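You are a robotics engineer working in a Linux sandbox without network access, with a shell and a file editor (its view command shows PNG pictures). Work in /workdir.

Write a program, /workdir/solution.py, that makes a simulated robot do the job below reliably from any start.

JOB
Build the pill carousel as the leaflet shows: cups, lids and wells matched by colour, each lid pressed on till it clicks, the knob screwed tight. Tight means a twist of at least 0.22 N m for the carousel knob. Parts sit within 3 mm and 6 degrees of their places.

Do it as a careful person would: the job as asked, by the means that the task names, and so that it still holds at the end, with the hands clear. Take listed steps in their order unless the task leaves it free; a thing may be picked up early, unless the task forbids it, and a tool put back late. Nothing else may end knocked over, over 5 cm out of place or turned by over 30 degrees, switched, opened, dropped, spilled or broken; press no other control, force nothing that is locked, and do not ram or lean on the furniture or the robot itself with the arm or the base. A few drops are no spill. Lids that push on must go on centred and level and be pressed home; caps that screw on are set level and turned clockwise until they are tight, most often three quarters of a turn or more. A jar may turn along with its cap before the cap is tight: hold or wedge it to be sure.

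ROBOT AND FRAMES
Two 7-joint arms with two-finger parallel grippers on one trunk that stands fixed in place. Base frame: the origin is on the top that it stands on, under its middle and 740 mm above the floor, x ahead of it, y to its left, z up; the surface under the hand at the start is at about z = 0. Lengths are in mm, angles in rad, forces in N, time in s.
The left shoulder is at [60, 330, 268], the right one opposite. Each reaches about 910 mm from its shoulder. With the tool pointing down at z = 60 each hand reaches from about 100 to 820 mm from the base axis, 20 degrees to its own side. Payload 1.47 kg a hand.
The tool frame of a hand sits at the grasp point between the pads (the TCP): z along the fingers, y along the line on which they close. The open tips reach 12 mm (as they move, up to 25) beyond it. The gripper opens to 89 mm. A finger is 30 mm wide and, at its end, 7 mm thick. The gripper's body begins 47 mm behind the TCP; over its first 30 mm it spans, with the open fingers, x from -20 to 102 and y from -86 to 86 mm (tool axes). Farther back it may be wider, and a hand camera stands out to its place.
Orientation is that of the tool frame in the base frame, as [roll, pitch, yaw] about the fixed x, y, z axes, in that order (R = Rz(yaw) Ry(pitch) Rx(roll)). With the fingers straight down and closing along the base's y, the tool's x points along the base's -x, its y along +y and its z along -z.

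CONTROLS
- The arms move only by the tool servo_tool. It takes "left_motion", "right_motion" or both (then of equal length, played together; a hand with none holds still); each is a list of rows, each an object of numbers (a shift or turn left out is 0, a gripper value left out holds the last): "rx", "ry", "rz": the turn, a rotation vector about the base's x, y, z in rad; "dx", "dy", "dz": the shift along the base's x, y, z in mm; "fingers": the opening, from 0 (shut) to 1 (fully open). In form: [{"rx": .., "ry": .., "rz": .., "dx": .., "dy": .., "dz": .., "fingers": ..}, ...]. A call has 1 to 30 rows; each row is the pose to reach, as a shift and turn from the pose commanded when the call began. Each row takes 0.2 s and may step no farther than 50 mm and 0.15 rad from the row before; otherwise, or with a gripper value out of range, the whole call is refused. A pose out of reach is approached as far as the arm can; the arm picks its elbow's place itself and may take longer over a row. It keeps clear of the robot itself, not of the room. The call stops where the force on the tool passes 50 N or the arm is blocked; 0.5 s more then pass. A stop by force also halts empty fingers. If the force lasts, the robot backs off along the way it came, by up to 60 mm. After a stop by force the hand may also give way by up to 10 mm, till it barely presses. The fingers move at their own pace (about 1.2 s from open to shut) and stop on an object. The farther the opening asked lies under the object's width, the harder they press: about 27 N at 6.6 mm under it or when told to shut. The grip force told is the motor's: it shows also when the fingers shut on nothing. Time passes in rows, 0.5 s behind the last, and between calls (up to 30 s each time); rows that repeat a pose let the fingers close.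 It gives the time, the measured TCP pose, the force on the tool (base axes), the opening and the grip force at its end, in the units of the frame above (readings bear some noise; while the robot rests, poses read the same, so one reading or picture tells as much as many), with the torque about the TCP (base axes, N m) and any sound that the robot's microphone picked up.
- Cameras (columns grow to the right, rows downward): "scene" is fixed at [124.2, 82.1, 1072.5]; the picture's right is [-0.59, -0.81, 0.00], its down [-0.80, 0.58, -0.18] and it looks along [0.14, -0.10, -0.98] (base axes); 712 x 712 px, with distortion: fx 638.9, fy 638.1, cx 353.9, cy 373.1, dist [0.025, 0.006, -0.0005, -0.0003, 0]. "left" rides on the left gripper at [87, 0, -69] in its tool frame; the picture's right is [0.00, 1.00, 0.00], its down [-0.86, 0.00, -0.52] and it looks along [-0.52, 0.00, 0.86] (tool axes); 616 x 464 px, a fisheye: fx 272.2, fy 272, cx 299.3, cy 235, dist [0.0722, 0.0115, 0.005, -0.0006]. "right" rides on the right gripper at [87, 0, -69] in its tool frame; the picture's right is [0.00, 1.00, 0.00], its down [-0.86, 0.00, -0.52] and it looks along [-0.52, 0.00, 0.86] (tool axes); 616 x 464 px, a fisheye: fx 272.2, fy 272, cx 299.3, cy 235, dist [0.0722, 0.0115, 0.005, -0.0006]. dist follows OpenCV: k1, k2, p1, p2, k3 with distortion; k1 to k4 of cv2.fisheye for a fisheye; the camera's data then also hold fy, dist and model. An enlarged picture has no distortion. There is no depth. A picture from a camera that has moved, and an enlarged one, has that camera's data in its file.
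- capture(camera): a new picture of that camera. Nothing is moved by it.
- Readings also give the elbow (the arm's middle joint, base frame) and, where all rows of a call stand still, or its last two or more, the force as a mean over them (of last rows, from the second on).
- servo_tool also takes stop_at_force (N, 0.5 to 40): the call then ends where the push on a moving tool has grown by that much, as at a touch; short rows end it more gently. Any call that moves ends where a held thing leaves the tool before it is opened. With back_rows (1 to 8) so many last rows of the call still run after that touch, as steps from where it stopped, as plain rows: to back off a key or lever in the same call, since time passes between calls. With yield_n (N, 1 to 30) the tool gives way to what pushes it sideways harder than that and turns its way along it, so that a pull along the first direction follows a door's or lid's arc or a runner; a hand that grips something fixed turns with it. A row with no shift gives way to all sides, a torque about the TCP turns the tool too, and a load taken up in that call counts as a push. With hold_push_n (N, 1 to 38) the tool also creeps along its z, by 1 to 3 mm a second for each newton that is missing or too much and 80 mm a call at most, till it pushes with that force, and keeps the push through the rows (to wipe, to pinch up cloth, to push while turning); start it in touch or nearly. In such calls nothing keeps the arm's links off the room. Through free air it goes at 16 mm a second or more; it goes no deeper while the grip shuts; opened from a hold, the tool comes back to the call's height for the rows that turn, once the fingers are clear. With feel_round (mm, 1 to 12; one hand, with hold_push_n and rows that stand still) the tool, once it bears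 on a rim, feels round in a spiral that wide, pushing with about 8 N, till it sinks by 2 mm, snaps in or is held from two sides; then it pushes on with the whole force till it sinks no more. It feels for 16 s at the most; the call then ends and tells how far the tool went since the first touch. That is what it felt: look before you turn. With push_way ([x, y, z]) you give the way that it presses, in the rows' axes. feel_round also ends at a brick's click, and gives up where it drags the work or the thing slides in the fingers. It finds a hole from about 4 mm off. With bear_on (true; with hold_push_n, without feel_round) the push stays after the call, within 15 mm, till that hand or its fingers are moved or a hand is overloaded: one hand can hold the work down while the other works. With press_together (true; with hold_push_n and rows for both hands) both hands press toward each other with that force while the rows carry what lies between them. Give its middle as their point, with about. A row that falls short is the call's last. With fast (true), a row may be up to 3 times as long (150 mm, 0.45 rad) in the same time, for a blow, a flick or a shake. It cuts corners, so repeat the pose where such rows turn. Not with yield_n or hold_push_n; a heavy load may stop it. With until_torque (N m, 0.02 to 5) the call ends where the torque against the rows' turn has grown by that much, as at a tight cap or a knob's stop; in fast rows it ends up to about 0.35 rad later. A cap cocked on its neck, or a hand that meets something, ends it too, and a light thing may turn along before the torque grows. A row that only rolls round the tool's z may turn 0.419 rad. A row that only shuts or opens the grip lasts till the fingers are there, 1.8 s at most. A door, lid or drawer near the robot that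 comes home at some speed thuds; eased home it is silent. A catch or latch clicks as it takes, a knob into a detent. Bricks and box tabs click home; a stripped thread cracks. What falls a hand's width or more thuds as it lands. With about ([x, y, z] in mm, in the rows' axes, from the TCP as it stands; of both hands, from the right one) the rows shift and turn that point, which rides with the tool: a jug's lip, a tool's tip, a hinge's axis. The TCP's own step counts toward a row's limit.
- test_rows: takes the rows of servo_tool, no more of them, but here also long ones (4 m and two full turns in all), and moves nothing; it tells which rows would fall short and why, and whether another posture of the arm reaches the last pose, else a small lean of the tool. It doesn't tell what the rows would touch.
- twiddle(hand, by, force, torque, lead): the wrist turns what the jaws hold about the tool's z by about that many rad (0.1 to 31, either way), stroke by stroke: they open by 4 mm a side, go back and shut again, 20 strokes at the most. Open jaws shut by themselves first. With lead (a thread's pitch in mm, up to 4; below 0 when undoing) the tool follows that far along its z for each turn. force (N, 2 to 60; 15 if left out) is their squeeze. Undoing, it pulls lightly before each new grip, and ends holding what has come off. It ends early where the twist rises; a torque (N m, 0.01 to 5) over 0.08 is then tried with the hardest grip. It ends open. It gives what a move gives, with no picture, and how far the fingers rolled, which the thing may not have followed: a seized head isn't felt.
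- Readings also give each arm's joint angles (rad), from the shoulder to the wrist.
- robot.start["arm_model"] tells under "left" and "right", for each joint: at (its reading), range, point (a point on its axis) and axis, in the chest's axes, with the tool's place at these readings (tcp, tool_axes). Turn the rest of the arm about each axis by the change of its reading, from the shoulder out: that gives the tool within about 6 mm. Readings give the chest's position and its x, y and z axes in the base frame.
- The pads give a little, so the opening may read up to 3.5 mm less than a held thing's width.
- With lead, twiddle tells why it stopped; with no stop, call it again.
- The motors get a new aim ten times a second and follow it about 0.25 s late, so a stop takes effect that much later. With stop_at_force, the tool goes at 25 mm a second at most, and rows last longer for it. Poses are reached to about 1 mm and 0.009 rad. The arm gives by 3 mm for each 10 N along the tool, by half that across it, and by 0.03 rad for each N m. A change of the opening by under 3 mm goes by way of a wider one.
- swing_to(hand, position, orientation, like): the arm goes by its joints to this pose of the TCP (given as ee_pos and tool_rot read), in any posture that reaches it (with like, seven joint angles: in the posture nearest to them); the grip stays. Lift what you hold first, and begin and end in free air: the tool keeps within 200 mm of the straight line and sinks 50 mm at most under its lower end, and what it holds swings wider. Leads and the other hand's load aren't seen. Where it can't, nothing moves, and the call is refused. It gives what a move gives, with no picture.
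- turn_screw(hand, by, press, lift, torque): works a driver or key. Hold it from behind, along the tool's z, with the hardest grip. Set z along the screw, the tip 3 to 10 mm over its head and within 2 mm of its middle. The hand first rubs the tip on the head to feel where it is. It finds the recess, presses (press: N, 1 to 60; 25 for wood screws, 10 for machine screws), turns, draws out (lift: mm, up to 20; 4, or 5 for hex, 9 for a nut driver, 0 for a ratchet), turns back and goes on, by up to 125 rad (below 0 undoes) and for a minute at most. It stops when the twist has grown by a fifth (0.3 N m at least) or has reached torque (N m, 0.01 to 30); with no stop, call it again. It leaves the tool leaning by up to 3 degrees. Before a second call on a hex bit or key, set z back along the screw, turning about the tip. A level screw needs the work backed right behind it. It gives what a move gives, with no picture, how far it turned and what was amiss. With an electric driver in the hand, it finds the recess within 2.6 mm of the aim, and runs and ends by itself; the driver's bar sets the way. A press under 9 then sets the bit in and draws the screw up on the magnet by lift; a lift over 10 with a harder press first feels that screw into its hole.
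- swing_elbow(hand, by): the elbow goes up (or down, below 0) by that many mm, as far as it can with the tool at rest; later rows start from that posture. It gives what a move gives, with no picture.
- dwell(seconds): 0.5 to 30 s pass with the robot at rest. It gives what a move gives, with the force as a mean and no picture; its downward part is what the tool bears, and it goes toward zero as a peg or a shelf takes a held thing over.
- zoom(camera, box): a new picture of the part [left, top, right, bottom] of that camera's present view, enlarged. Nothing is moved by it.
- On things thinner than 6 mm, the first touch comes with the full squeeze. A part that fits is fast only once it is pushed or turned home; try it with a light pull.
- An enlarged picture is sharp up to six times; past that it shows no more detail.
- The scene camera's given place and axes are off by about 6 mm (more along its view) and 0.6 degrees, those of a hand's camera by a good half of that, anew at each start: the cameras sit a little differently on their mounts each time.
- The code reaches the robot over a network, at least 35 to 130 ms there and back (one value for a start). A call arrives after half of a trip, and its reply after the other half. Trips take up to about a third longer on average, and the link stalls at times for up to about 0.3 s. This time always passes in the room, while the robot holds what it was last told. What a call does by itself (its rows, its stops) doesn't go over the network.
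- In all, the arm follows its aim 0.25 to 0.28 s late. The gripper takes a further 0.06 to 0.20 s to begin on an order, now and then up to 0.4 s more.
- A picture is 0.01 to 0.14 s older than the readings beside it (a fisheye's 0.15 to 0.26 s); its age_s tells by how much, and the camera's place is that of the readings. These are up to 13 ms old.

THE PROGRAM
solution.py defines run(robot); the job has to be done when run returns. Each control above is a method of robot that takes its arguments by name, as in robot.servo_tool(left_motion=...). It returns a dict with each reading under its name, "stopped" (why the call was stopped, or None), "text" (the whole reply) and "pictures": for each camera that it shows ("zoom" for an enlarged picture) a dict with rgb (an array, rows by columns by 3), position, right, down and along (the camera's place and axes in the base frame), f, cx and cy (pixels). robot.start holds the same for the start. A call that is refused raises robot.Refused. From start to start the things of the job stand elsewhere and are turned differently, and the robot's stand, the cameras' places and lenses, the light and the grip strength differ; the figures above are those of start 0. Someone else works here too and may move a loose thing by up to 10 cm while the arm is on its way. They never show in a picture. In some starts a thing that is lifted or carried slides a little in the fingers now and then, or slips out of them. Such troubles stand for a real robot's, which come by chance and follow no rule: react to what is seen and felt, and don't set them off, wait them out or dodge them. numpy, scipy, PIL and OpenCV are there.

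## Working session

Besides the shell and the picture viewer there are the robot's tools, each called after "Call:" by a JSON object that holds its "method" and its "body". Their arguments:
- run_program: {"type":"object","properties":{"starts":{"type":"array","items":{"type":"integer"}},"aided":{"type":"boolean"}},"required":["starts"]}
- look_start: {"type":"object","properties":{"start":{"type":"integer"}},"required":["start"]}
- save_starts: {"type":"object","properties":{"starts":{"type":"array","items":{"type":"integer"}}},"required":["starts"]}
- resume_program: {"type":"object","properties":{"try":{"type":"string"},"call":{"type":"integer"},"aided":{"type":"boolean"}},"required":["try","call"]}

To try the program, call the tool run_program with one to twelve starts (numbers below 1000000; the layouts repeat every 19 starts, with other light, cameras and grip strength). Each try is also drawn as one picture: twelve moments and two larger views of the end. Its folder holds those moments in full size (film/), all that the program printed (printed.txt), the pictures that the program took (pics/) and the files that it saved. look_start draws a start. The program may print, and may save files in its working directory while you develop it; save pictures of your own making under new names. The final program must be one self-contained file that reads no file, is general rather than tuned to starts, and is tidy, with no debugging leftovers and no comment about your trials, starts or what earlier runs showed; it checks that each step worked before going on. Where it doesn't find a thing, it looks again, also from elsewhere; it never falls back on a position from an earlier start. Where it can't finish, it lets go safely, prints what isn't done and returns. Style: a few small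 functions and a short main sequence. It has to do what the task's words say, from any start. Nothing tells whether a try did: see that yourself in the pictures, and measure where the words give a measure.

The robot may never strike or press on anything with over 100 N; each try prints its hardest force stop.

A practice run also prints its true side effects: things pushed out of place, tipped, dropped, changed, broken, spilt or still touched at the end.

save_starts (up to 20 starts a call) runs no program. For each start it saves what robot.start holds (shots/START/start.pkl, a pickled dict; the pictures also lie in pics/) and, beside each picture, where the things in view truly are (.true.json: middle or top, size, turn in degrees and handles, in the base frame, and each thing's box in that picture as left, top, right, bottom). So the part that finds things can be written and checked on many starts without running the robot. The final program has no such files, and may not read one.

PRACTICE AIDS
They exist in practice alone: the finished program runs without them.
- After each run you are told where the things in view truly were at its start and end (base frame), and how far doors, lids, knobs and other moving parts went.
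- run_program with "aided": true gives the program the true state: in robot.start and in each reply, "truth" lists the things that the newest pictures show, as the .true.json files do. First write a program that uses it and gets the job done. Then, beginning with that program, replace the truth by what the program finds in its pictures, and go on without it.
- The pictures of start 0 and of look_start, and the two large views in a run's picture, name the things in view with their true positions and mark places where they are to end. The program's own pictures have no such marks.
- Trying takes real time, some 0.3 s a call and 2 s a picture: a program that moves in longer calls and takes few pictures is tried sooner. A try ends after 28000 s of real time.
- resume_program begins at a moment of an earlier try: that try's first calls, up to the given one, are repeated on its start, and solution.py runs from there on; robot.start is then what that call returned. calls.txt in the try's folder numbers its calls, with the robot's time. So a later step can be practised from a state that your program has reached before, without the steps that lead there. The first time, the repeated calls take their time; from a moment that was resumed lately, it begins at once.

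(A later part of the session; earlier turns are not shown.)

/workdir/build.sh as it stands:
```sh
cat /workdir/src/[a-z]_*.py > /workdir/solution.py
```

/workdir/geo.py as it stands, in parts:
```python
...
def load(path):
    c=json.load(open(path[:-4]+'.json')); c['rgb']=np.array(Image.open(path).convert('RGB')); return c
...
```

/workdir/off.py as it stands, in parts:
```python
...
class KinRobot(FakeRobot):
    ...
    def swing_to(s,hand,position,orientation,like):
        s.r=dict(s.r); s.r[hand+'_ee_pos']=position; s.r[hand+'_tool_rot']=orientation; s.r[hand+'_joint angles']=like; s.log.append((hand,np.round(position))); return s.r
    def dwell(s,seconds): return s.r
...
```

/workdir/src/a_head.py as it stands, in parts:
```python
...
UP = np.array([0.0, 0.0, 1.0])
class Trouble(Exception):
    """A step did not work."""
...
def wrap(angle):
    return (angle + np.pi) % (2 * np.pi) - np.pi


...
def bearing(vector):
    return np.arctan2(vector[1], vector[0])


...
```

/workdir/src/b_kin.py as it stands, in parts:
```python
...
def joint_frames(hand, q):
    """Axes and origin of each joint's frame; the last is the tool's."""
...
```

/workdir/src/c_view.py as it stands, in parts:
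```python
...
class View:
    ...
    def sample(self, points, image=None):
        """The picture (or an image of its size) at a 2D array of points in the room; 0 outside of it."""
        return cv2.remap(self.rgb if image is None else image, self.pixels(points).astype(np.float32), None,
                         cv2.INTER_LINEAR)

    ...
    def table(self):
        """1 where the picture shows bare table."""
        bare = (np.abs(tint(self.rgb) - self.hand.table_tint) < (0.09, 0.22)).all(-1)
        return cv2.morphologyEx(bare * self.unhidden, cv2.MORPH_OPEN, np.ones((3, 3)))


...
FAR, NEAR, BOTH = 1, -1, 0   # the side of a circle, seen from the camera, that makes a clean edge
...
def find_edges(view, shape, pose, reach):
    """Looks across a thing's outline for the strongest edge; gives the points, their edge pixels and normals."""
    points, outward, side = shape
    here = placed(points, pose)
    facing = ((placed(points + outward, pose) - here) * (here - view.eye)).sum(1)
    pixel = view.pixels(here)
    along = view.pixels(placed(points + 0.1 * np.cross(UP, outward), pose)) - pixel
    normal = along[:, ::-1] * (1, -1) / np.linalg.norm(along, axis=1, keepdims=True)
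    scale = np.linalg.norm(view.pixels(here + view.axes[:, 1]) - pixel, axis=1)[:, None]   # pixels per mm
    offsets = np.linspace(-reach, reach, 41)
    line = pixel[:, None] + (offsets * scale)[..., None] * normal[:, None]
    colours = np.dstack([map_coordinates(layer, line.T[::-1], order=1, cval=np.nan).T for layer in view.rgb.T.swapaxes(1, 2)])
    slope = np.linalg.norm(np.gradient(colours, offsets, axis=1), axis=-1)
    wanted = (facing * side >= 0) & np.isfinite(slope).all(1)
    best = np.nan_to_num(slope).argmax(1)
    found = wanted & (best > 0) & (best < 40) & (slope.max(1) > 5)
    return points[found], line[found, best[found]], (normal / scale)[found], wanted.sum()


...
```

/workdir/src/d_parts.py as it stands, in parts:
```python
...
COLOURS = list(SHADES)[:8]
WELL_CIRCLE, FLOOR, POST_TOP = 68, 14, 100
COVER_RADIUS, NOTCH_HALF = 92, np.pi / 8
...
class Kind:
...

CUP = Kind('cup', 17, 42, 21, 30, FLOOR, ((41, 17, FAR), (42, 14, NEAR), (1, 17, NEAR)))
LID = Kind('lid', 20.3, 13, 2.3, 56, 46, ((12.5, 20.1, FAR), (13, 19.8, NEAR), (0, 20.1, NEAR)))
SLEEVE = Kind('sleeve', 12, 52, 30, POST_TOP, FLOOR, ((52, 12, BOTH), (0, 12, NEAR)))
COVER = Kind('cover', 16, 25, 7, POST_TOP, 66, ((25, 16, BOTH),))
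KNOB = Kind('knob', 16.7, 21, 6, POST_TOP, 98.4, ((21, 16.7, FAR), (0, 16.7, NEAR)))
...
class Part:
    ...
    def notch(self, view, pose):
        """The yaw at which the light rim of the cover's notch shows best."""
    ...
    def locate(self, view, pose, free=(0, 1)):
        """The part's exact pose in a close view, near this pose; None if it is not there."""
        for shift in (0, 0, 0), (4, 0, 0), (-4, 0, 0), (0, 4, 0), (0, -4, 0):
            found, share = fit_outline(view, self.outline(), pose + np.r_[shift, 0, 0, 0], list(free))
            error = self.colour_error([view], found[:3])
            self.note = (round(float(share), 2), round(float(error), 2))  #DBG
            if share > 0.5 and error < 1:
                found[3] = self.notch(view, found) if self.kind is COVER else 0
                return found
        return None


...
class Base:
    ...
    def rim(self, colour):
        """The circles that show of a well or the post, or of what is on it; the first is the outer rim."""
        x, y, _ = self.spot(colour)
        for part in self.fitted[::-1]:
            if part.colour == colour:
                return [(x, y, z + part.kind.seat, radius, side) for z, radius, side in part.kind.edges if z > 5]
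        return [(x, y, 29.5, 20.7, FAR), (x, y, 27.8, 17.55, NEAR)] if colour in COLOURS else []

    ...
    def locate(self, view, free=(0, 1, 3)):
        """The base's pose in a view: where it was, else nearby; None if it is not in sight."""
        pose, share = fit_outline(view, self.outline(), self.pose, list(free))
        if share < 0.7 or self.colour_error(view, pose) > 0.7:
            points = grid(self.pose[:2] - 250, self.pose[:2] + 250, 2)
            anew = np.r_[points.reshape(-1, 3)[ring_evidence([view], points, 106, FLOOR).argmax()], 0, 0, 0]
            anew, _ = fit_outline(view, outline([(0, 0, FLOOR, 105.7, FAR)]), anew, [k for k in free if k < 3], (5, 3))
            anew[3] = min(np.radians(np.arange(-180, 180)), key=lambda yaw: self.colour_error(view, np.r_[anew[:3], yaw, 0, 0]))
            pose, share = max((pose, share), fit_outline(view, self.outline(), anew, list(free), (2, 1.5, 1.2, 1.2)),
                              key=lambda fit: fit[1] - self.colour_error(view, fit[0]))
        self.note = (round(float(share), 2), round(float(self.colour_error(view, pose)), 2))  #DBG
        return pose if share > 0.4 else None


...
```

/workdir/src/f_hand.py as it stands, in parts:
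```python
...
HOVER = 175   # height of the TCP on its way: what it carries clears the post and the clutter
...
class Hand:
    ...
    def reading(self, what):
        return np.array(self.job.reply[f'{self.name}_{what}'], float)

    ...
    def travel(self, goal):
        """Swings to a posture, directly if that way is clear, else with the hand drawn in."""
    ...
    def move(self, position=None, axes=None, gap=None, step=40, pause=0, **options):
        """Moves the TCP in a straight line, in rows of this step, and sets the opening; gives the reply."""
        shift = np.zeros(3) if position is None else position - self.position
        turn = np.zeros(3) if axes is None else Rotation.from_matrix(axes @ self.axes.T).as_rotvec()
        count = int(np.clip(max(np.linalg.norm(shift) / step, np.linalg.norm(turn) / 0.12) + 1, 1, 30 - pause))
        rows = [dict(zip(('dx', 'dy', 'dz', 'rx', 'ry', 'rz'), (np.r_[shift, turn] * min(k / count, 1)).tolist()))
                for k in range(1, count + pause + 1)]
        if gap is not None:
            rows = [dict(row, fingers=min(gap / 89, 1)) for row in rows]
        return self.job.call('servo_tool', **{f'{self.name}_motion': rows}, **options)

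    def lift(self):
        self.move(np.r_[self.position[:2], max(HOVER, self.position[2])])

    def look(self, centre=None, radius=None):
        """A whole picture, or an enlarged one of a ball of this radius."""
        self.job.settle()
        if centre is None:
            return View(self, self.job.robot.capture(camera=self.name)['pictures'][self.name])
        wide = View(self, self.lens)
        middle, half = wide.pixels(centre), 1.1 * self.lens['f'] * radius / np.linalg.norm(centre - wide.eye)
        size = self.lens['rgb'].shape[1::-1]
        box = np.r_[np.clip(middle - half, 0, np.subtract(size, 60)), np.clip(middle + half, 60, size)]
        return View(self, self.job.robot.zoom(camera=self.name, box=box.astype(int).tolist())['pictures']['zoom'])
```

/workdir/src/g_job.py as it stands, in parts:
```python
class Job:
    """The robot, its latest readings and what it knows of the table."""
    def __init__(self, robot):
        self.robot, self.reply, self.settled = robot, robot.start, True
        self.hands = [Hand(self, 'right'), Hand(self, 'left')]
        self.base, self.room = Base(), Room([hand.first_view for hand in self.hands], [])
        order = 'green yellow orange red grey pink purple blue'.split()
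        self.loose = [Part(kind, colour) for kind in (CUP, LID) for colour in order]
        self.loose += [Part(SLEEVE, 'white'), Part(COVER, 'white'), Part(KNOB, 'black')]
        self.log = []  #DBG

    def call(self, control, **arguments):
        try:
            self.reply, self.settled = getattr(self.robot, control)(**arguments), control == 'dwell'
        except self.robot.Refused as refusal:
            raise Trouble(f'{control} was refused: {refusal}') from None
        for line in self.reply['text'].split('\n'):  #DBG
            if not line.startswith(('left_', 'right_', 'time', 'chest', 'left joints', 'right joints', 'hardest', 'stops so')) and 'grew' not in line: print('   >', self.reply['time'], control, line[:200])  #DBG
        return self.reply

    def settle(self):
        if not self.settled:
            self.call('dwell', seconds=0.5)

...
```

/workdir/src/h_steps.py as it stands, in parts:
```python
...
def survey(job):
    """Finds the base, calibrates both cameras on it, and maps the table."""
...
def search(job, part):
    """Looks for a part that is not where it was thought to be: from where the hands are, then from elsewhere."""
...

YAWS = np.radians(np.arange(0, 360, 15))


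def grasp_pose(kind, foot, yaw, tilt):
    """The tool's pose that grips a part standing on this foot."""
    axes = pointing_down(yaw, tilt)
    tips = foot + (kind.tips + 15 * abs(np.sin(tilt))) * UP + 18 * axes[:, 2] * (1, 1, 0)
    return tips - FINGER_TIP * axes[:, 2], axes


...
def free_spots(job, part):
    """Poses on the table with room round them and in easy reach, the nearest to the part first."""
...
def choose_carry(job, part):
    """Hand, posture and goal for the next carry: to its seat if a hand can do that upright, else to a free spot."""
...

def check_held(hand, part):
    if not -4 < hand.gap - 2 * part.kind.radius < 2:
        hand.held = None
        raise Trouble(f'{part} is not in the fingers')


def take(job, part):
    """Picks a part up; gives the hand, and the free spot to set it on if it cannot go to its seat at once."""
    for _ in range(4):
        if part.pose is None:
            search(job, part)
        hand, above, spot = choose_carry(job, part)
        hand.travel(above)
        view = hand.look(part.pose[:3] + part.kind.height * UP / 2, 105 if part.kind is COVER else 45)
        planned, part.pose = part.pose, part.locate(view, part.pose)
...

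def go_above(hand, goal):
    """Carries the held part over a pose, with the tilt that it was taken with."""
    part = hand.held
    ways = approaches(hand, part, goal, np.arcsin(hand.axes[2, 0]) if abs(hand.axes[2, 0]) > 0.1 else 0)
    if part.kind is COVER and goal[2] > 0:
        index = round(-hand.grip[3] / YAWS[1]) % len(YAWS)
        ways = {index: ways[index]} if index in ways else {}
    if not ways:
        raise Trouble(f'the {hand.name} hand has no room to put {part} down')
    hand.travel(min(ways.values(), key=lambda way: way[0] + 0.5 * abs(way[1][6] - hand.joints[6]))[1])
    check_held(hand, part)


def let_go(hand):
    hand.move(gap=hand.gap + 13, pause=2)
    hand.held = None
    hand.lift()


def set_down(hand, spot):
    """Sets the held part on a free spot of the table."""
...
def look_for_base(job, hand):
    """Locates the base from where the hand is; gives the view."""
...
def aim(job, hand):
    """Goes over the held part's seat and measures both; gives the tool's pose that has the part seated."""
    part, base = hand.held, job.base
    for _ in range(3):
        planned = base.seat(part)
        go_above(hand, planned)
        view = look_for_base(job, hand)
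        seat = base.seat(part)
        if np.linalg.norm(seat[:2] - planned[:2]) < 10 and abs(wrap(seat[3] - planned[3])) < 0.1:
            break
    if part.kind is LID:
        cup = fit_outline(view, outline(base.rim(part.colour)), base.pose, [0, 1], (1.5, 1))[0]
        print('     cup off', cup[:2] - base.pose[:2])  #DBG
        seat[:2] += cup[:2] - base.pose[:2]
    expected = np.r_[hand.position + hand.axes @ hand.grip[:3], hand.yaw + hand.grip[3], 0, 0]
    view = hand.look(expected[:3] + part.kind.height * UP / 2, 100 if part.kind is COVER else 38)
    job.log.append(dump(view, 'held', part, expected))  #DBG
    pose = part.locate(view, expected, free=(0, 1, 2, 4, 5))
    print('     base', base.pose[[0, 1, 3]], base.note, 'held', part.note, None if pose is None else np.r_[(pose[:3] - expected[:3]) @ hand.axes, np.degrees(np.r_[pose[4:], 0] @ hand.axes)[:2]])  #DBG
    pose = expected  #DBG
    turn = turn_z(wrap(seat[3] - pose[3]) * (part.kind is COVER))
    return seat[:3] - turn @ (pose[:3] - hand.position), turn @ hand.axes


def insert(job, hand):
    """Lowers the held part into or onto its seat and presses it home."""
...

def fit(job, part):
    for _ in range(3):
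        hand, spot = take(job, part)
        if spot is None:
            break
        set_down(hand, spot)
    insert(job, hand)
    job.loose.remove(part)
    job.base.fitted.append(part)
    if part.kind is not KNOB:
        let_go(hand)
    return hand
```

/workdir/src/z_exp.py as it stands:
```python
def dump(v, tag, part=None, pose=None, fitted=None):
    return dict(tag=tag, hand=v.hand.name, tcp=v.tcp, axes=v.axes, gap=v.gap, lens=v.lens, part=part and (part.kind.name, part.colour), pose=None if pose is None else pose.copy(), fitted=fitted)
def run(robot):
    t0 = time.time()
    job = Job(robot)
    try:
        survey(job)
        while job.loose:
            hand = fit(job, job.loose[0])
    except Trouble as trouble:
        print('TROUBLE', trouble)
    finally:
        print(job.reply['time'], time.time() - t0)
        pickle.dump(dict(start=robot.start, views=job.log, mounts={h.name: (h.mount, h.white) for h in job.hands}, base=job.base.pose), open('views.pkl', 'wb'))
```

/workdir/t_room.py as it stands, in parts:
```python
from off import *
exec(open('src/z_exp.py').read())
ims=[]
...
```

```bash
cd /workdir; python - <<'E'
import re
def sub(f,a,b,n=1):
    s=open(f).read(); assert s.count(a)>=1,(f,a); open(f,'w').write(s.replace(a,b) if n==0 else s.replace(a,b,n))
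f='src/d_parts.py'
sub(f,"WELL_CIRCLE, FLOOR, POST_TOP = 68, 14, 100","WELL_CIRCLE, DISC_TOP, POST_TOP = 68, 12, 100")
sub(f,"CUP = Kind('cup', 17, 42, 21, 30, FLOOR, ((41, 17, FAR), (42, 14, NEAR), (1, 17, NEAR)))","CUP = Kind('cup', 17, 42, 21, 28, 14, ((41.4, 16.85, FAR), (42.1, 14.1, NEAR), (1.4, 16.8, NEAR)))")
sub(f,"((12.5, 20.1, FAR), (13, 19.8, NEAR), (0, 20.1, NEAR))","((12.4, 20.25, BOTH), (1, 20.1, NEAR))")
sub(f,"POST_TOP, FLOOR, ((52","POST_TOP, 14, ((52")
sub(f,"[(x, y, 29.5, 20.7, FAR), (x, y, 27.8, 17.55, NEAR)]","[(x, y, 27.5, 20.7, FAR), (x, y, 25.8, 17.55, NEAR)]")
sub(f,"FLOOR","DISC_TOP",0); sub('src/h_steps.py',"FLOOR","DISC_TOP",0)
sub(f,"if share > 0.5 and error < 1:","if share > 0.5 and (error < 1 or view.hand.held is self):")
f='src/c_view.py'
sub(f,"    wanted = (facing * side >= 0) & np.isfinite(slope).all(1)\n","    wanted = (facing * side >= 0) & np.isfinite(slope).all(1) & (view.sample(here[None], view.unhidden)[0] > 0)\n")
f='src/f_hand.py'
sub(f,"        return self.job.call('servo_tool', **{f'{self.name}_motion': rows}, **options)","""        before = self.position, self.joints  #DBG
        reply = self.job.call('servo_tool', **{f'{self.name}_motion': rows}, **options)
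        self.job.moves.append((self.name, reply['time'], shift, turn, len(rows), options, *before, self.position, self.joints, bool(reply['stopped']), self.reading('wrist_force')))  #DBG
        return reply""")
sub('src/g_job.py',"self.log = []  #DBG","self.log, self.moves = [], []  #DBG")
sub('src/z_exp.py',"views=job.log,","views=job.log, moves=job.moves,")
sub('src/h_steps.py',"        return pose if share > 0.4","") if 0 else None
sub('src/d_parts.py',"return pose if share > 0.4 else None","return pose if share > 0.3 else None")
sub('src/h_steps.py',"    pose = expected  #DBG\n","    pose = np.r_[pose[:2], expected[2:]] if pose is not None and part.kind in (CUP, LID) else expected  #DBG\n")
sub('src/h_steps.py',"pose = part.locate(view, expected, free=(0, 1, 2, 4, 5))","pose = part.locate(view, expected, free=(0, 1, 2))")
E
sh build.sh
```

```text
(no output)
```

Call:
{"method": "run_program", "body": {"starts": [3]}}

```text
start 3: the program ran to its end; ended at 94 s after 55 calls; force stops 0; side effects: none; picture: runs/015_start3/film.png
truly, at the start (base frame, mm): carousel base middle [360.0, -63.0, 50.0], turned -88.0 degrees; red pill cup middle [238.0, 236.0, 21.0], turned -1.0 degrees; orange pill cup middle [441.0, 118.0, 21.0], turned -146.0 degrees; yellow pill cup middle [352.0, 91.0, 21.0], turned 137.0 degrees; green pill cup middle [453.0, 267.0, 21.0], turned -168.0 degrees; blue pill cup middle [331.0, 152.0, 21.0], turned -70.0 degrees; purple pill cup middle [173.0, -28.0, 21.0], turned -82.0 degrees; pink pill cup middle [413.0, 189.0, 21.0], turned 17.0 degrees; grey pill cup middle [240.0, 112.0, 21.0], turned -171.0 degrees; spacer sleeve middle [99.0, 45.0, 26.0], turned 3.0 degrees; carousel cover middle [643.0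, 156.0, 13.0], turned 44.0 degrees; red cup lid middle [312.0, -210.0, 7.0], turned -86.0 degrees; orange cup lid middle [377.0, -388.0, 7.0], turned -79.0 degrees; yellow cup lid middle [516.0, -240.0, 7.0], turned -93.0 degrees; green cup lid middle [187.0, -171.0, 7.0], turned 54.0 degrees; blue cup lid middle [118.0, -439.0, 7.0], turned -44.0 degrees
truly, at the end (base frame, mm): carousel base middle [360.0, -63.0, 50.0], turned -88.0 degrees; red pill cup middle [238.0, 236.0, 21.0], turned -1.0 degrees; orange pill cup middle [441.0, 118.0, 21.0], turned -146.0 degrees; yellow pill cup middle [352.0, 91.0, 21.0], turned 137.0 degrees; green pill cup middle [531.0, 242.0, 21.0], turned -173.0 degrees; blue pill cup middle [331.0, 152.0, 21.0], turned -70.0 degrees; purple pill cup middle [173.0, -28.0, 21.0], turned -82.0 degrees; pink pill cup middle [413.0, 189.0, 21.0], turned 17.0 degrees; grey pill cup middle [240.0, 112.0, 21.0], turned -171.0 degrees; spacer sleeve middle [99.0, 45.0, 26.0], turned 3.0 degrees; carousel cover middle [643.0, 156.0, 13.0], turned 44.0 degrees; red cup lid middle [312.0, -210.0, 7.0], turned -86.0 degrees; orange cup lid middle [377.0, -388.0, 7.0], turned -79.0 degrees; yellow cup lid middle [516.0, -240.0, 7.0], turned -93.0 degrees; green cup lid middle [187.0, -171.0, 7.0], turned 54.0 degrees; blue cup lid middle [118.0, -439.0, 7.0], turned -44.0 degrees
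  mount right [ 4.61  0.91 -1.26 -4.31  6.52  8.27] [359.58 -63.05   0.    -3.11   0.     0.  ] [0.85 0.9  0.84 0.91]
  mount left [-1.43 -0.45 -1.86  1.62  6.32  0.23] [359.48 -62.94   0.    -3.1    0.     0.  ] [0.89 0.88 0.84 0.88]
  found grc:0.42 yec:0.57 orc:0.58 rec:0.56 grc:0.75 pic:0.70 puc:0.61 blc:0.62 grl:0.83 yel:0.79 orl:0.68 rel:0.86 grl:0.74 pil:0.77 pul:0.83 bll:0.64 whs:0.75 whc:0.52 blk:0.70
TROUBLE the green cup is not in the fingers
93.9 69.87588810920715
```

```bash
cd /workdir; python - <<'E'
def sub(f,a,b,n=1):
    s=open(f).read(); assert s.count(a)>=1,(f,a); open(f,'w').write(s.replace(a,b) if n==0 else s.replace(a,b,n))
f='src/h_steps.py'
s=open(f).read()
a=s.index('def take(job, part):'); b=s.index('def go_above(hand, goal):')
s=s[:a]+'''def sight(hand, part, radius):
    """Measures a part's pose anew from close by."""
    view = hand.look(part.pose[:3] + part.kind.height * UP / 2, radius)
    hand.job.log.append(dump(view, 'take', part, part.pose))  #DBG
    part.pose = part.locate(view, part.pose)
    if part.pose is None:
        raise Trouble(f'{part} is not where it was')
    return view


def take(job, part):
    """Picks a part up; gives the hand, and the free spot to set it on if it cannot go to its seat at once."""
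    if part.pose is None:
        search(job, part)
    hand, above, spot = choose_carry(job, part)
    hand.travel(above)
    if part.kind is COVER:
        view = sight(hand, part, 105)
        part.pose[3] = part.notch(view, part.pose)
        hand, above, spot = choose_carry(job, part)
        hand.travel(above)
    axes = joint_frames(hand, above)[-1][0]
    yaw, tilt = bearing(-axes[:, 0]), np.arcsin(axes[2, 0])
    position, _ = grasp_pose(part.kind, part.pose[:3], yaw, tilt)
    hand.move(position + (OVER_PARTS - part.kind.tips) * UP, axes, 2 * part.kind.radius + 14, pause=2)
    sight(hand, part, 40)
    position, _ = grasp_pose(part.kind, part.pose[:3], yaw, tilt)
    for over in part.kind.height - part.kind.tips + 4, 0:
        if hand.move(position + over * UP, axes, step=4, stop_at_force=5)['stopped']:
            raise Trouble(f'the fingers met something on the way down to {part}')
    hand.move(gap=0)
    across = hand.axes[:, 1] * ((part.pose[:3] - hand.position) @ hand.axes[:, 1])
    hand.held, hand.grip = part, np.r_[(part.pose[:3] - across - hand.position) @ hand.axes, part.pose[3] - hand.yaw]
    print(f'{job.reply["time"]:.0f} take', part, hand.name, part.pose[:4], part.note, 'tilt %.2f' % tilt, 'gap', hand.gap, 'grip', hand.grip[:3], 'across %.1f' % np.linalg.norm(across), spot)  #DBG
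    part.pose = None
    check_held(hand)
    hand.lift()
    check_held(hand)
    return hand, spot


'''+s[b:]
a=s.index('def check_held(hand, part):'); b=s.index('def sight(')
s=s[:a]+'''def check_held(hand):
    part = hand.held
    if not -4 < hand.gap - 2 * part.kind.radius < 2:
        hand.held = None
        raise Trouble(f'{part} is not in the fingers')


'''+s[b:]
s=s.replace("check_held(hand, part)","check_held(hand)")
a=s.index('def fit(job, part):'); b=s.index('def dump(')
s=s[:a]+'''def check_seated(job, hand, part):
    """Looks whether the part that was let go sits in its place."""
    view = look_for_base(job, hand)
    seat = job.base.seat(part)
    pose = part.locate(view, seat, free=(0, 1, 2))
    print('     seated', None if pose is None else (pose - seat)[:3], part.note, 'notch %.1f' % np.degrees(wrap(part.notch(view, seat) - seat[3])) if part.kind is COVER else '')  #DBG


def empty_hands(job):
    """Raises the hands; what one still holds is set down on the table."""
    for hand in job.hands:
        if hand.held:
            hand.lift()
            set_down(hand, free_spots(job, hand.held)[0])
        elif hand.position[2] < HOVER - 5:
            let_go(hand)


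def fit(job, part):
    """Brings a part to its seat, beginning anew when something goes wrong."""
    for _ in range(7):
        try:
            hand, spot = take(job, part)
            if spot is not None:
                set_down(hand, spot)
                continue
            insert(job, hand)
            job.base.fitted.append(part)
            if part.kind is KNOB: return  #DBG
            let_go(hand)
            check_seated(job, hand, part)
            return
        except Trouble as trouble:
            print('AGAIN', trouble)  #DBG
            empty_hands(job)
    raise Trouble(f'{part} could not be fitted')


'''+s[b:]
s=s.replace("YAWS = np.radians(np.arange(0, 360, 15))","YAWS = np.radians(np.arange(0, 360, 15))\nOVER_PARTS = 60   # finger tips at this height clear every loose part")
open(f,'w').write(s)
sub('src/d_parts.py',"""                found[3] = self.notch(view, found) if self.kind is COVER else 0
""","")
sub('src/g_job.py',"    def call(self, control, **arguments):\n","    def call(self, control, **arguments):\n        self.calls += 1  #DBG\n")
sub('src/g_job.py',"self.log, self.moves = [], []  #DBG","self.log, self.moves, self.calls = [], [], 0  #DBG")
sub('src/f_hand.py',"        self.job.settle()\n","        self.job.settle()\n        self.job.calls += 1  #DBG\n")
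open('src/z_exp.py','w').write('''def save_state(job, name):
    index = {id(p): k for k, p in enumerate(job.parts)}
    pickle.dump(dict(calls=job.calls, reply={k: v for k, v in job.reply.items() if k != 'pictures'}, base=job.base.pose, fitted=[index[id(p)] for p in job.base.fitted], poses=[p.pose for p in job.parts],
                     room=(job.room.back, job.room.right, job.room.clutter),
                     hands=[(h.mount, h.white, h.rest, h.grip, h.held and index[id(h.held)]) for h in job.hands]), open(f'state_{name}.pkl', 'wb'))


def load_state(robot, folder, name):
    class Proxy:
        start = pickle.load(open(folder + '/views.pkl', 'rb'))['start']
        def __getattr__(self, what): return getattr(robot, what)
    job, S = Job(Proxy()), pickle.load(open(f'{folder}/state_{name}.pkl', 'rb'))
    job.parts = list(job.loose)
    job.reply, job.calls, job.base.pose, job.base.fitted, job.settled = S['reply'], S['calls'], S['base'], [job.parts[k] for k in S['fitted']], False
    for p, pose in zip(job.parts, S['poses']): p.pose = pose
    job.loose = [p for p in job.parts if p not in job.base.fitted]
    job.room.back, job.room.right, job.room.clutter = S['room']
    job.room.things = [job.base, *job.parts]
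    for h, (h.mount, h.white, h.rest, h.grip, held) in zip(job.hands, S['hands']): h.held = None if held is None else job.parts[held]
    return job


RESUME = None


def run(robot):
    t0 = time.time()
    job = load_state(robot, *RESUME) if RESUME else Job(robot)
    try:
        if not RESUME:
            job.parts = list(job.loose)
            survey(job)
        while job.loose:
            save_state(job, len(job.base.fitted))
            print('-- call', job.calls, 'state', len(job.base.fitted))
            fit(job, job.loose[0])
            job.loose.pop(0)
        save_state(job, 19)
        print('-- call', job.calls, 'state', 19)
    except Trouble as trouble:
        print('TROUBLE', trouble)
    finally:
        print(job.reply['time'], time.time() - t0, ' ' * 3000)
        pickle.dump(dict(start=job.robot.start, views=job.log, moves=job.moves, mounts={h.name: (h.mount, h.white) for h in job.hands}, base=job.base.pose), open('views.pkl', 'wb'))
''')
E
sh build.sh
```

```text
Traceback (most recent call last):
  File "<stdin>", line 58, in <module>
ValueError: substring not found
```

Call:
{"method": "run_program", "body": {"starts": [3]}}

```text
start 3: the program ran to its end; ended at 561 s after 350 calls; force stops 0; side effects: pc sleeve is still touched; picture: runs/016_start3/film.png
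truly, at the start (base frame, mm): carousel base middle [360.0, -63.0, 50.0], turned -88.0 degrees; red pill cup middle [238.0, 236.0, 21.0], turned -1.0 degrees; orange pill cup middle [441.0, 118.0, 21.0], turned -146.0 degrees; yellow pill cup middle [352.0, 91.0, 21.0], turned 137.0 degrees; green pill cup middle [453.0, 267.0, 21.0], turned -168.0 degrees; blue pill cup middle [331.0, 152.0, 21.0], turned -70.0 degrees; purple pill cup middle [173.0, -28.0, 21.0], turned -82.0 degrees; pink pill cup middle [413.0, 189.0, 21.0], turned 17.0 degrees; grey pill cup middle [240.0, 112.0, 21.0], turned -171.0 degrees; spacer sleeve middle [99.0, 45.0, 26.0], turned 3.0 degrees; carousel cover middle [643.0, 156.0, 13.0], turned 44.0 degrees; red cup lid middle [312.0, -210.0, 7.0], turned -86.0 degrees; orange cup lid middle [377.0, -388.0, 7.0], turned -79.0 degrees; yellow cup lid middle [516.0, -240.0, 7.0], turned -93.0 degrees; green cup lid middle [187.0, -171.0, 7.0], turned 54.0 degrees; blue cup lid middle [118.0, -439.0, 7.0], turned -44.0 degrees
truly, at the end (base frame, mm): carousel base middle [360.0, -63.0, 50.0], turned -88.0 degrees; red pill cup middle [291.0, -66.0, 35.0], turned -58.0 degrees; orange pill cup middle [309.0, -16.0, 35.0], turned -97.0 degrees; yellow pill cup middle [357.0, 6.0, 35.0], turned 154.0 degrees; green pill cup middle [406.0, -13.0, 35.0], turned 134.0 degrees; blue pill cup middle [427.0, -60.0, 35.0], turned -115.0 degrees; purple pill cup middle [409.0, -109.0, 35.0], turned 10.0 degrees; pink pill cup middle [363.0, -131.0, 35.0], turned 5.0 degrees; grey pill cup middle [314.0, -113.0, 35.0], turned 158.0 degrees; spacer sleeve middle [360.0, -63.0, 44.0], turned -26.0 degrees; carousel cover middle [643.0, 156.0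, 13.0], turned 44.0 degrees; red cup lid middle [291.0, -66.0, 53.0], turned -39.0 degrees; orange cup lid middle [309.0, -16.0, 53.0], turned -32.0 degrees; yellow cup lid middle [357.0, 6.0, 53.0], turned -76.0 degrees; green cup lid middle [406.0, -13.0, 53.0], turned 26.0 degrees; blue cup lid middle [427.0, -60.0, 53.0], turned 92.0 degrees
02  0.23 -0.25  0.    0.  ]
   > 383.9 servo_tool heard: snap
     in [ 0.6   0.38 -0.49] [-1.7 -2.  11.1] False
397 take the pink lid right [ 421.52 -242.47    0.      0.  ] (0.92, 0.03) tilt -0.00 gap 39.9 grip [-1.12  0.   25.6 ] across 0.6 None
     cup off [-0.86 -0.01]
     base [359.81 -62.53  -3.1 ] (0.6, 0.23) held (0.9, 1.71) [ 0.33  0.17 -0.25  0.    0.  ]
   > 406.6 servo_tool heard: snap
     in [ 1.79 -0.45 -0.2 ] [-1.7 -1.4  8.6] False
424 take the purple lid left [ 231.38 -287.4     0.      0.  ] (0.71, 0.44) tilt -0.00 gap 40.5 grip [-2.96 -0.   27.6 ] across 1.2 None
     cup off [0.2  0.05]
     base [359.91 -62.58  -3.1 ] (0.63, 0.18) held (0.91, 1.86) [ 0.09 -0.05 -0.26  0.    0.  ]
   > 433.8 servo_tool heard: snap
     in [-0.44 -0.71 -0.29] [-0.3  0.1  4. ] False
461 take the blue lid right [ 117.66 -439.03    0.      0.  ] (0.88, 0.22) tilt -0.45 gap 39.8 grip [13.14  0.   28.97] across 0.9 [ 230. -557.    0.    0.    0.    0.]
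   > 468.2 servo_tool stopped in row 7 (right hand): the force on the tool changed by as much as was asked; the commanded pose now lies on the row's line, as far along as the tool got
481 take the blue lid right [ 230.39 -557.21    0.      0.  ] (0.88, 0.3) tilt -0.00 gap 40.3 grip [-1.25  0.   26.51] across 0.0 None
     cup off [-0.02  0.03]
     base [359.39 -62.28  -3.1 ] (0.59, 0.15) held (1.0, 1.92) [-0.54  0.15  0.2   0.    0.  ]
   > 490.9 servo_tool heard: snap
     in [-0.41 -0.9  -0.41] [ 1.2 -0.3  5.9] False
525 take the white sleeve right [98.21 44.85  0.    0.  ] (0.94, 0.31) tilt -0.25 gap 23.2 grip [12.04  0.   56.16] across 1.7 [180.  43.   0.   0.   0.   0.]
   > 530.6 servo_tool stopped in row 8 (right hand): the force on the tool changed by as much as was asked; the commanded pose now lies on the row's line, as far along as the tool got
543 take the white sleeve right [179.88  42.82   0.     0.  ] (0.84, 0.09) tilt -0.00 gap 23.1 grip [-0.49  0.   52.59] across 1.9 None
     base [359.51 -62.56  -3.1 ] (0.57, 0.15) held (0.93, 1.57) [-0.29  0.27  0.5   0.    0.  ]
   > 551.8 servo_tool stopped in row 4 (right hand): the force on the tool changed by as much as was asked; the commanded pose now lies on the row's line, as far along as the tool got
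     in [ 1.16  0.14 84.61] [-0.2 -0.2  1.2] True
   > 560.6 servo_tool the right tool went since the first touch: [-1.8, -0.8, -80.3]
     felt [-0.14 -0.46  4.21] [ 0.1  0.2 -0.4]
TROUBLE the white sleeve does not go home
560.6 510.2772982120514
```

```bash
cd /workdir; export OMP_NUM_THREADS=1; cat > t3.py <<'E'
import pickle,numpy as np,sys
np.set_printoptions(precision=2,suppress=True,linewidth=220)
D=pickle.load(open(sys.argv[1]+'/views.pkl','rb'))
for name,t,shift,turn,n,opt,p0,q0,p1,q1,stop,F in D['moves'][int(sys.argv[2]):int(sys.argv[3])]:
    print(name[0],'%.0f'%t,n,shift,'err',p1-p0-shift,'dq',np.round(q1-q0,2),'S'*stop,list(opt.values()))
E
python t3.py runs/016_start3 0 45
```

```text
l 89 5 [  0.43   0.56 -98.7 ] err [ 1.17 -0.06 -2.1 ] dq [-0.    0.21  0.    0.11  0.   -0.33  0.  ]  []
l 91 8 [ -1.17   0.06 -28.9 ] err [-1.03  0.14  1.4 ] dq [-0.    0.07  0.    0.02  0.   -0.09 -0.  ]  [6]
l 92 1 [0. 0. 0.] err [-0.1  0.   0. ] dq [0. 0. 0. 0. 0. 0. 0.]  []
l 94 4 [  0.    0.  128.4] err [-0.5  0.3  1.6] dq [-0.   -0.29  0.   -0.13 -0.    0.42  0.  ]  []
l 98 3 [ -0.22   1.1  -96.4 ] err [ 0.62 -2.   -1.  ] dq [-0.01  0.17  0.01  0.1  -0.01 -0.26  0.01]  []
l 99 1 [-0.62  2.    0.  ] err [0.52 0.7  1.  ] dq [-0.   -0.01  0.    0.01  0.   -0.   -0.  ]  []
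l 101 10 [ -0.52  -0.7  -19.5 ] err [-0.28  0.6   1.5 ] dq [-0.    0.03  0.    0.02 -0.   -0.05  0.  ]  [5]
l 103 3 [0. 0. 0.] err [-1.1  0.2 -1.6] dq [ 0.    0.    0.    0.   -0.   -0.01  0.  ]  []
l 104 3 [  0.   0. 116.] err [-0.2  1.   1.8] dq [-0.02 -0.21  0.02 -0.1   0.02  0.31 -0.01]  []
l 109 5 [ -0.13  -0.92 -98.5 ] err [ 1.03 -1.98 -0.7 ] dq [-0.01  0.23  0.01  0.1  -0.   -0.32  0.01]  []
l 111 8 [ -1.03   1.98 -30.3 ] err [-0.97  1.32 -0.4 ] dq [-0.01  0.08  0.    0.03 -0.01 -0.11  0.  ]  [6]
l 113 1 [0. 0. 0.] err [0.2 0.2 0.3] dq [ 0.   -0.    0.    0.   -0.01  0.    0.01]  []
l 114 4 [  0.    0.  129.9] err [-2.1 -0.3  0. ] dq [ 0.05 -0.31 -0.04 -0.12  0.01  0.44 -0.  ]  []
l 118 3 [ -2.14   1.22 -97.91] err [ 2.04 -0.22 -1.09] dq [ 0.11  0.19 -0.11  0.1  -0.02 -0.28  0.01]  []
l 119 1 [-2.04  0.22  0.09] err [0.04 0.48 0.91] dq [ 0.   -0.01  0.    0.01 -0.    0.    0.  ]  []
l 122 10 [ -0.04  -0.48 -19.41] err [-0.36 -0.02  1.41] dq [ 0.    0.04  0.    0.01 -0.01 -0.06  0.01]  [5]
l 123 3 [0. 0. 0.] err [-1.9 -0.2 -1. ] dq [-0.01  0.    0.01  0.    0.01 -0.   -0.02]  []
l 124 3 [  0.   0. 117.] err [-1.1 -0.6 -1.3] dq [-0.01 -0.23  0.02 -0.11  0.01  0.34  0.  ]  []
l 130 5 [  0.93   1.87 -98.8 ] err [0.47 1.33 0.  ] dq [-0.02  0.19  0.01  0.1   0.03 -0.29 -0.02]  []
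l 132 8 [ -0.47  -1.33 -31.  ] err [ 0.17 -1.47  1.3 ] dq [-0.01  0.08  0.01  0.01  0.02 -0.08 -0.01]  [6]
l 133 1 [0. 0. 0.] err [0.  0.  0.2] dq [0. 0. 0. 0. 0. 0. 0.]  []
l 135 4 [  0.    0.  128.3] err [ 0.3 -0.4 -4.7] dq [-0.01 -0.25  0.   -0.11 -0.04  0.36  0.03]  []
l 140 3 [  0.89   0.01 -96.1 ] err [ 0.91 -0.01 -0.3 ] dq [-0.01  0.19  0.01  0.1  -0.05 -0.29  0.03]  []
l 140 1 [-0.91  0.01 -0.7 ] err [0.21 0.19 0.5 ] dq [0. 0. 0. 0. 0. 0. 0.]  []
l 143 10 [ -0.21  -0.19 -19.  ] err [-0.29 -0.11  1.4 ] dq [ 0.    0.05 -0.    0.01 -0.02 -0.05  0.01] S [5]
l 145 3 [0. 0. 0.] err [-0.7 -0.5  0. ] dq [ 0. -0.  0.  0.  0. -0.  0.]  []
l 146 3 [  0.    0.  114.4] err [-0.5  3.  -2.9] dq [-0.02 -0.24  0.01 -0.1   0.07  0.33 -0.05]  []
r 156 5 [ -0.07   0.08 -99.3 ] err [-0.33  2.52 -0.7 ] dq [ 0.06  0.12 -0.13  0.08 -0.11 -0.19  0.06]  []
r 158 8 [  0.33  -2.52 -30.3 ] err [-0.03 -2.48 -0.5 ] dq [ 0.01  0.03 -0.04  0.03 -0.03 -0.06  0.02]  [6]
r 159 1 [0. 0. 0.] err [-0.2 -0.3  0.7] dq [-0.01 -0.    0.    0.01  0.   -0.01  0.  ]  []
r 161 4 [  0.    0.  129.6] err [-1.5 -1.   0.7] dq [-0.06 -0.17  0.15 -0.09  0.16  0.23 -0.09]  []
r 166 3 [ -1.42  -2.49 -97.7 ] err [0.02 2.19 0.3 ] dq [-0.01  0.22  0.02  0.13 -0.   -0.35  0.01]  []
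r 166 1 [-0.02 -2.19 -1.3 ] err [-0.38 -0.61 -0.2 ] dq [-0.   -0.   -0.    0.01  0.   -0.01 -0.01]  []
r 169 10 [  0.38   0.61 -18.3 ] err [ 0.82 -0.11  1.7 ] dq [-0.    0.05  0.    0.01  0.   -0.06 -0.01] S [5]
r 171 3 [0. 0. 0.] err [ 0.3 -0.9 -0.2] dq [-0.    0.    0.   -0.   -0.02  0.    0.01]  []
r 172 3 [  0.    0.  115.6] err [ 0.4  1.6 -1.1] dq [-0.01 -0.28  0.01 -0.13  0.02  0.41 -0.02]  []
l 182 5 [ -0.01  -0.3  -99.2 ] err [-1.29  0.5   2.1 ] dq [-0.01  0.25  0.02  0.15  0.   -0.39  0.01]  []
l 184 9 [  1.29  -0.5  -33.1 ] err [ 0.01 -1.1  -2.4 ] dq [-0.01  0.15  0.01  0.02 -0.   -0.17  0.  ]  [6]
l 186 1 [0. 0. 0.] err [ 0.  -0.1  0.2] dq [ 0. -0.  0.  0.  0.  0.  0.]  []
l 187 4 [  0.   0. 132.] err [0.8 0.  0.1] dq [ 0.02 -0.39 -0.02 -0.17 -0.    0.56  0.  ]  []
l 192 3 [ -0.33  -0.18 -99.99] err [-0.97 -0.82  0.89] dq [ 0.05  0.16 -0.05  0.09  0.   -0.25  0.  ]  []
l 193 1 [ 0.97  0.82 -1.89] err [-0.37  0.38  0.29] dq [-0.   -0.   -0.    0.01  0.   -0.02 -0.  ]  []
l 195 10 [  0.37  -0.38 -18.79] err [0.83 0.28 1.49] dq [-0.    0.04  0.   -0.01 -0.   -0.03 -0.  ] S [5]
l 197 3 [0. 0. 0.] err [0.4 1.3 0.1] dq [-0. -0. -0.  0.  0. -0. -0.]  []
l 198 3 [  0.    0.  117.9] err [-1.9 -0.6  0.3] dq [-0.02 -0.2   0.02 -0.1   0.01  0.3   0.  ]  []
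```

```bash
cd /workdir; cat > exp_acc.py <<'E'
import numpy as np
from scipy.spatial.transform import Rotation
np.set_printoptions(precision=1,suppress=True,linewidth=200)
def run(robot):
    rng=np.random.default_rng(0)
    for k,(x,y,yaw) in enumerate([(300,-280,0.5),(250,-200,2.0),(400,-300,-1.5),(330,-330,3)]):
        cmd=np.array([x,y,240.])
        r=robot.swing_to(hand='right',position=cmd.tolist(),orientation=[np.pi,0,yaw])
        R0=Rotation.from_euler('xyz',[np.pi,0,yaw])
        def show(tag,r):
            E=[np.array(r['right_ee_pos'])-cmd]
            for _ in range(3): r=robot.dwell(seconds=0.5); E.append(np.array(r['right_ee_pos'])-cmd)
            print(tag,*E,(Rotation.from_euler('xyz',r['right_tool_rot'])*R0.inv()).as_rotvec()*1000); return E[-1]
        show('swing',r)
        def mv(s,n,**o):
            cmd[:]+=s
            return robot.servo_tool(right_motion=[dict(zip(('dx','dy','dz'),(np.array(s)*(i+1)/n).tolist())) for i in range(n)],**o)
        e=show('fast ',mv([0,0,-95],3 if k<2 else 8))
        tgt=cmd.copy()
        e=show('corr ',mv(-e,1)); print('      off', cmd+e-tgt)
        e=show('slow ',mv([0,0,-20],10,stop_at_force=5)); print('      off', cmd+e-tgt+[0,0,20])
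        mv([0,0,115],3)
E
cp exp_acc.py solution.py
```

```text
(no output)
```

Call:
{"method": "resume_program", "body": {"try": "016_start3", "call": 2}}

```text
start 3: the program ran to its end; ended at 91 s after 68 calls; force stops 0; side effects: none; picture: runs/017_start3/film.png
truly, at the start (base frame, mm): carousel base middle [360.0, -63.0, 50.0], turned -88.0 degrees; red pill cup middle [238.0, 236.0, 21.0], turned -1.0 degrees; orange pill cup middle [441.0, 118.0, 21.0], turned -146.0 degrees; yellow pill cup middle [352.0, 91.0, 21.0], turned 137.0 degrees; green pill cup middle [453.0, 267.0, 21.0], turned -168.0 degrees; blue pill cup middle [331.0, 152.0, 21.0], turned -70.0 degrees; purple pill cup middle [173.0, -28.0, 21.0], turned -82.0 degrees; pink pill cup middle [413.0, 189.0, 21.0], turned 17.0 degrees; grey pill cup middle [240.0, 112.0, 21.0], turned -171.0 degrees; spacer sleeve middle [99.0, 45.0, 26.0], turned 3.0 degrees; carousel cover middle [643.0, 156.0, 13.0], turned 44.0 degrees; red cup lid middle [312.0, -210.0, 7.0], turned -86.0 degrees; orange cup lid middle [377.0, -388.0, 7.0], turned -79.0 degrees; yellow cup lid middle [516.0, -240.0, 7.0], turned -93.0 degrees; green cup lid middle [187.0, -171.0, 7.0], turned 54.0 degrees; blue cup lid middle [118.0, -439.0, 7.0], turned -44.0 degrees
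truly, at the end (base frame, mm): carousel base middle [360.0, -63.0, 50.0], turned -88.0 degrees; red pill cup middle [238.0, 236.0, 21.0], turned -1.0 degrees; orange pill cup middle [441.0, 118.0, 21.0], turned -146.0 degrees; yellow pill cup middle [352.0, 91.0, 21.0], turned 137.0 degrees; green pill cup middle [453.0, 267.0, 21.0], turned -168.0 degrees; blue pill cup middle [331.0, 152.0, 21.0], turned -70.0 degrees; purple pill cup middle [173.0, -28.0, 21.0], turned -82.0 degrees; pink pill cup middle [413.0, 189.0, 21.0], turned 17.0 degrees; grey pill cup middle [240.0, 112.0, 21.0], turned -171.0 degrees; spacer sleeve middle [99.0, 45.0, 26.0], turned 3.0 degrees; carousel cover middle [643.0, 156.0, 13.0], turned 44.0 degrees; red cup lid middle [312.0, -210.0, 7.0], turned -86.0 degrees; orange cup lid middle [377.0, -388.0, 7.0], turned -79.0 degrees; yellow cup lid middle [516.0, -240.0, 7.0], turned -93.0 degrees; green cup lid middle [187.0, -171.0, 7.0], turned 54.0 degrees; blue cup lid middle [118.0, -439.0, 7.0], turned -44.0 degrees
swing [ 0.4  0.6 -0.3] [ 0.4  0.1 -0.1] [ 0.4  0.1 -0.1] [ 0.4  0.1 -0.1] [-0.4  2.   1. ]
fast  [ 1.2  0.3 -1.6] [ 1.1  0.2 -1.5] [ 1.2  0.2 -1.5] [ 1.2  0.2 -1.5] [-0.4  2.   1. ]
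corr  [ 0.8 -0.3 -1.9] [ 0.9 -0.3 -1.9] [ 0.9 -0.3 -1.9] [ 0.9 -0.3 -1.9] [-0.4  2.   1. ]
      off [-0.3 -0.5 -0.4]
slow  [ 0.3 -0.2  0.3] [ 0.5 -0.2  0.5] [ 0.4 -0.2  0.5] [ 0.4 -0.2  0.5] [-0.4  2.   1. ]
      off [-0.8 -0.4  2. ]
swing [0.5 0.1 0.3] [ 0.5 -0.1  0.2] [ 0.5 -0.1  0.2] [ 0.5 -0.1  0.2] [-2.9 -0.9 -3. ]
fast  [ 0.6 -3.2 -0.6] [ 0.6 -3.  -0.5] [ 0.6 -3.  -0.5] [ 0.6 -3.  -0.5] [-2.9 -0.9 -3. ]
corr  [-0.1 -1.4 -1. ] [ 0.  -1.6 -1. ] [ 0.  -1.6 -1. ] [ 0.  -1.6 -1. ] [-2.9 -0.9 -3. ]
      off [-0.6  1.4 -0.5]
slow  [-0.5 -0.3 -0.4] [-0.5 -0.3 -0.2] [-0.5 -0.3 -0.2] [-0.5 -0.3 -0.2] [-2.9 -0.9 -3. ]
      off [-1.1  2.7  0.3]
swing [ 0.3  0.3 -0.2] [0.  0.3 0. ] [0.  0.4 0. ] [0.  0.4 0. ] [-3.1  1.4 -1. ]
fast  [-0.7  0.   0.1] [-0.6 -0.2  0.5] [-0.6 -0.2  0.5] [-0.6 -0.2  0.5] [-3.1  1.4 -1. ]
corr  [ 0.   0.1 -0.1] [ 0.   0.1 -0.1] [ 0.   0.1 -0.1] [ 0.   0.1 -0.1] [-3.1  1.4 -1. ]
      off [ 0.6  0.3 -0.6]
slow  [-0.1  0.2  0. ] [-0.1  0.2  0.2] [-0.1  0.2  0.2] [-0.1  0.2  0.2] [-3.1  1.4 -1. ]
      off [ 0.5  0.4 -0.3]
swing [ 0.  -0.4  0.6] [-0.4 -0.1  0.5] [-0.4 -0.1  0.5] [-0.4 -0.1  0.5] [ 3.6 -0.5 -1. ]
fast  [-1.  -1.7  0.1] [-1.2 -1.6 -0.1] [-1.2 -1.6 -0.1] [-1.2 -1.6 -0.1] [ 3.6 -0.5 -1. ]
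corr  [-0.8 -1.3 -0.4] [-0.8 -1.4 -0.3] [-0.8 -1.4 -0.3] [-0.8 -1.4 -0.3] [ 3.6 -0.5 -1. ]
      off [ 0.4  0.2 -0.2]
slow  [ 0.3  0.3 -0.5] [ 0.4  0.3 -0.3] [ 0.4  0.3 -0.3] [ 0.4  0.3 -0.3] [ 3.6 -0.5 -1. ]
      off [ 1.6  1.9 -0.2]
```

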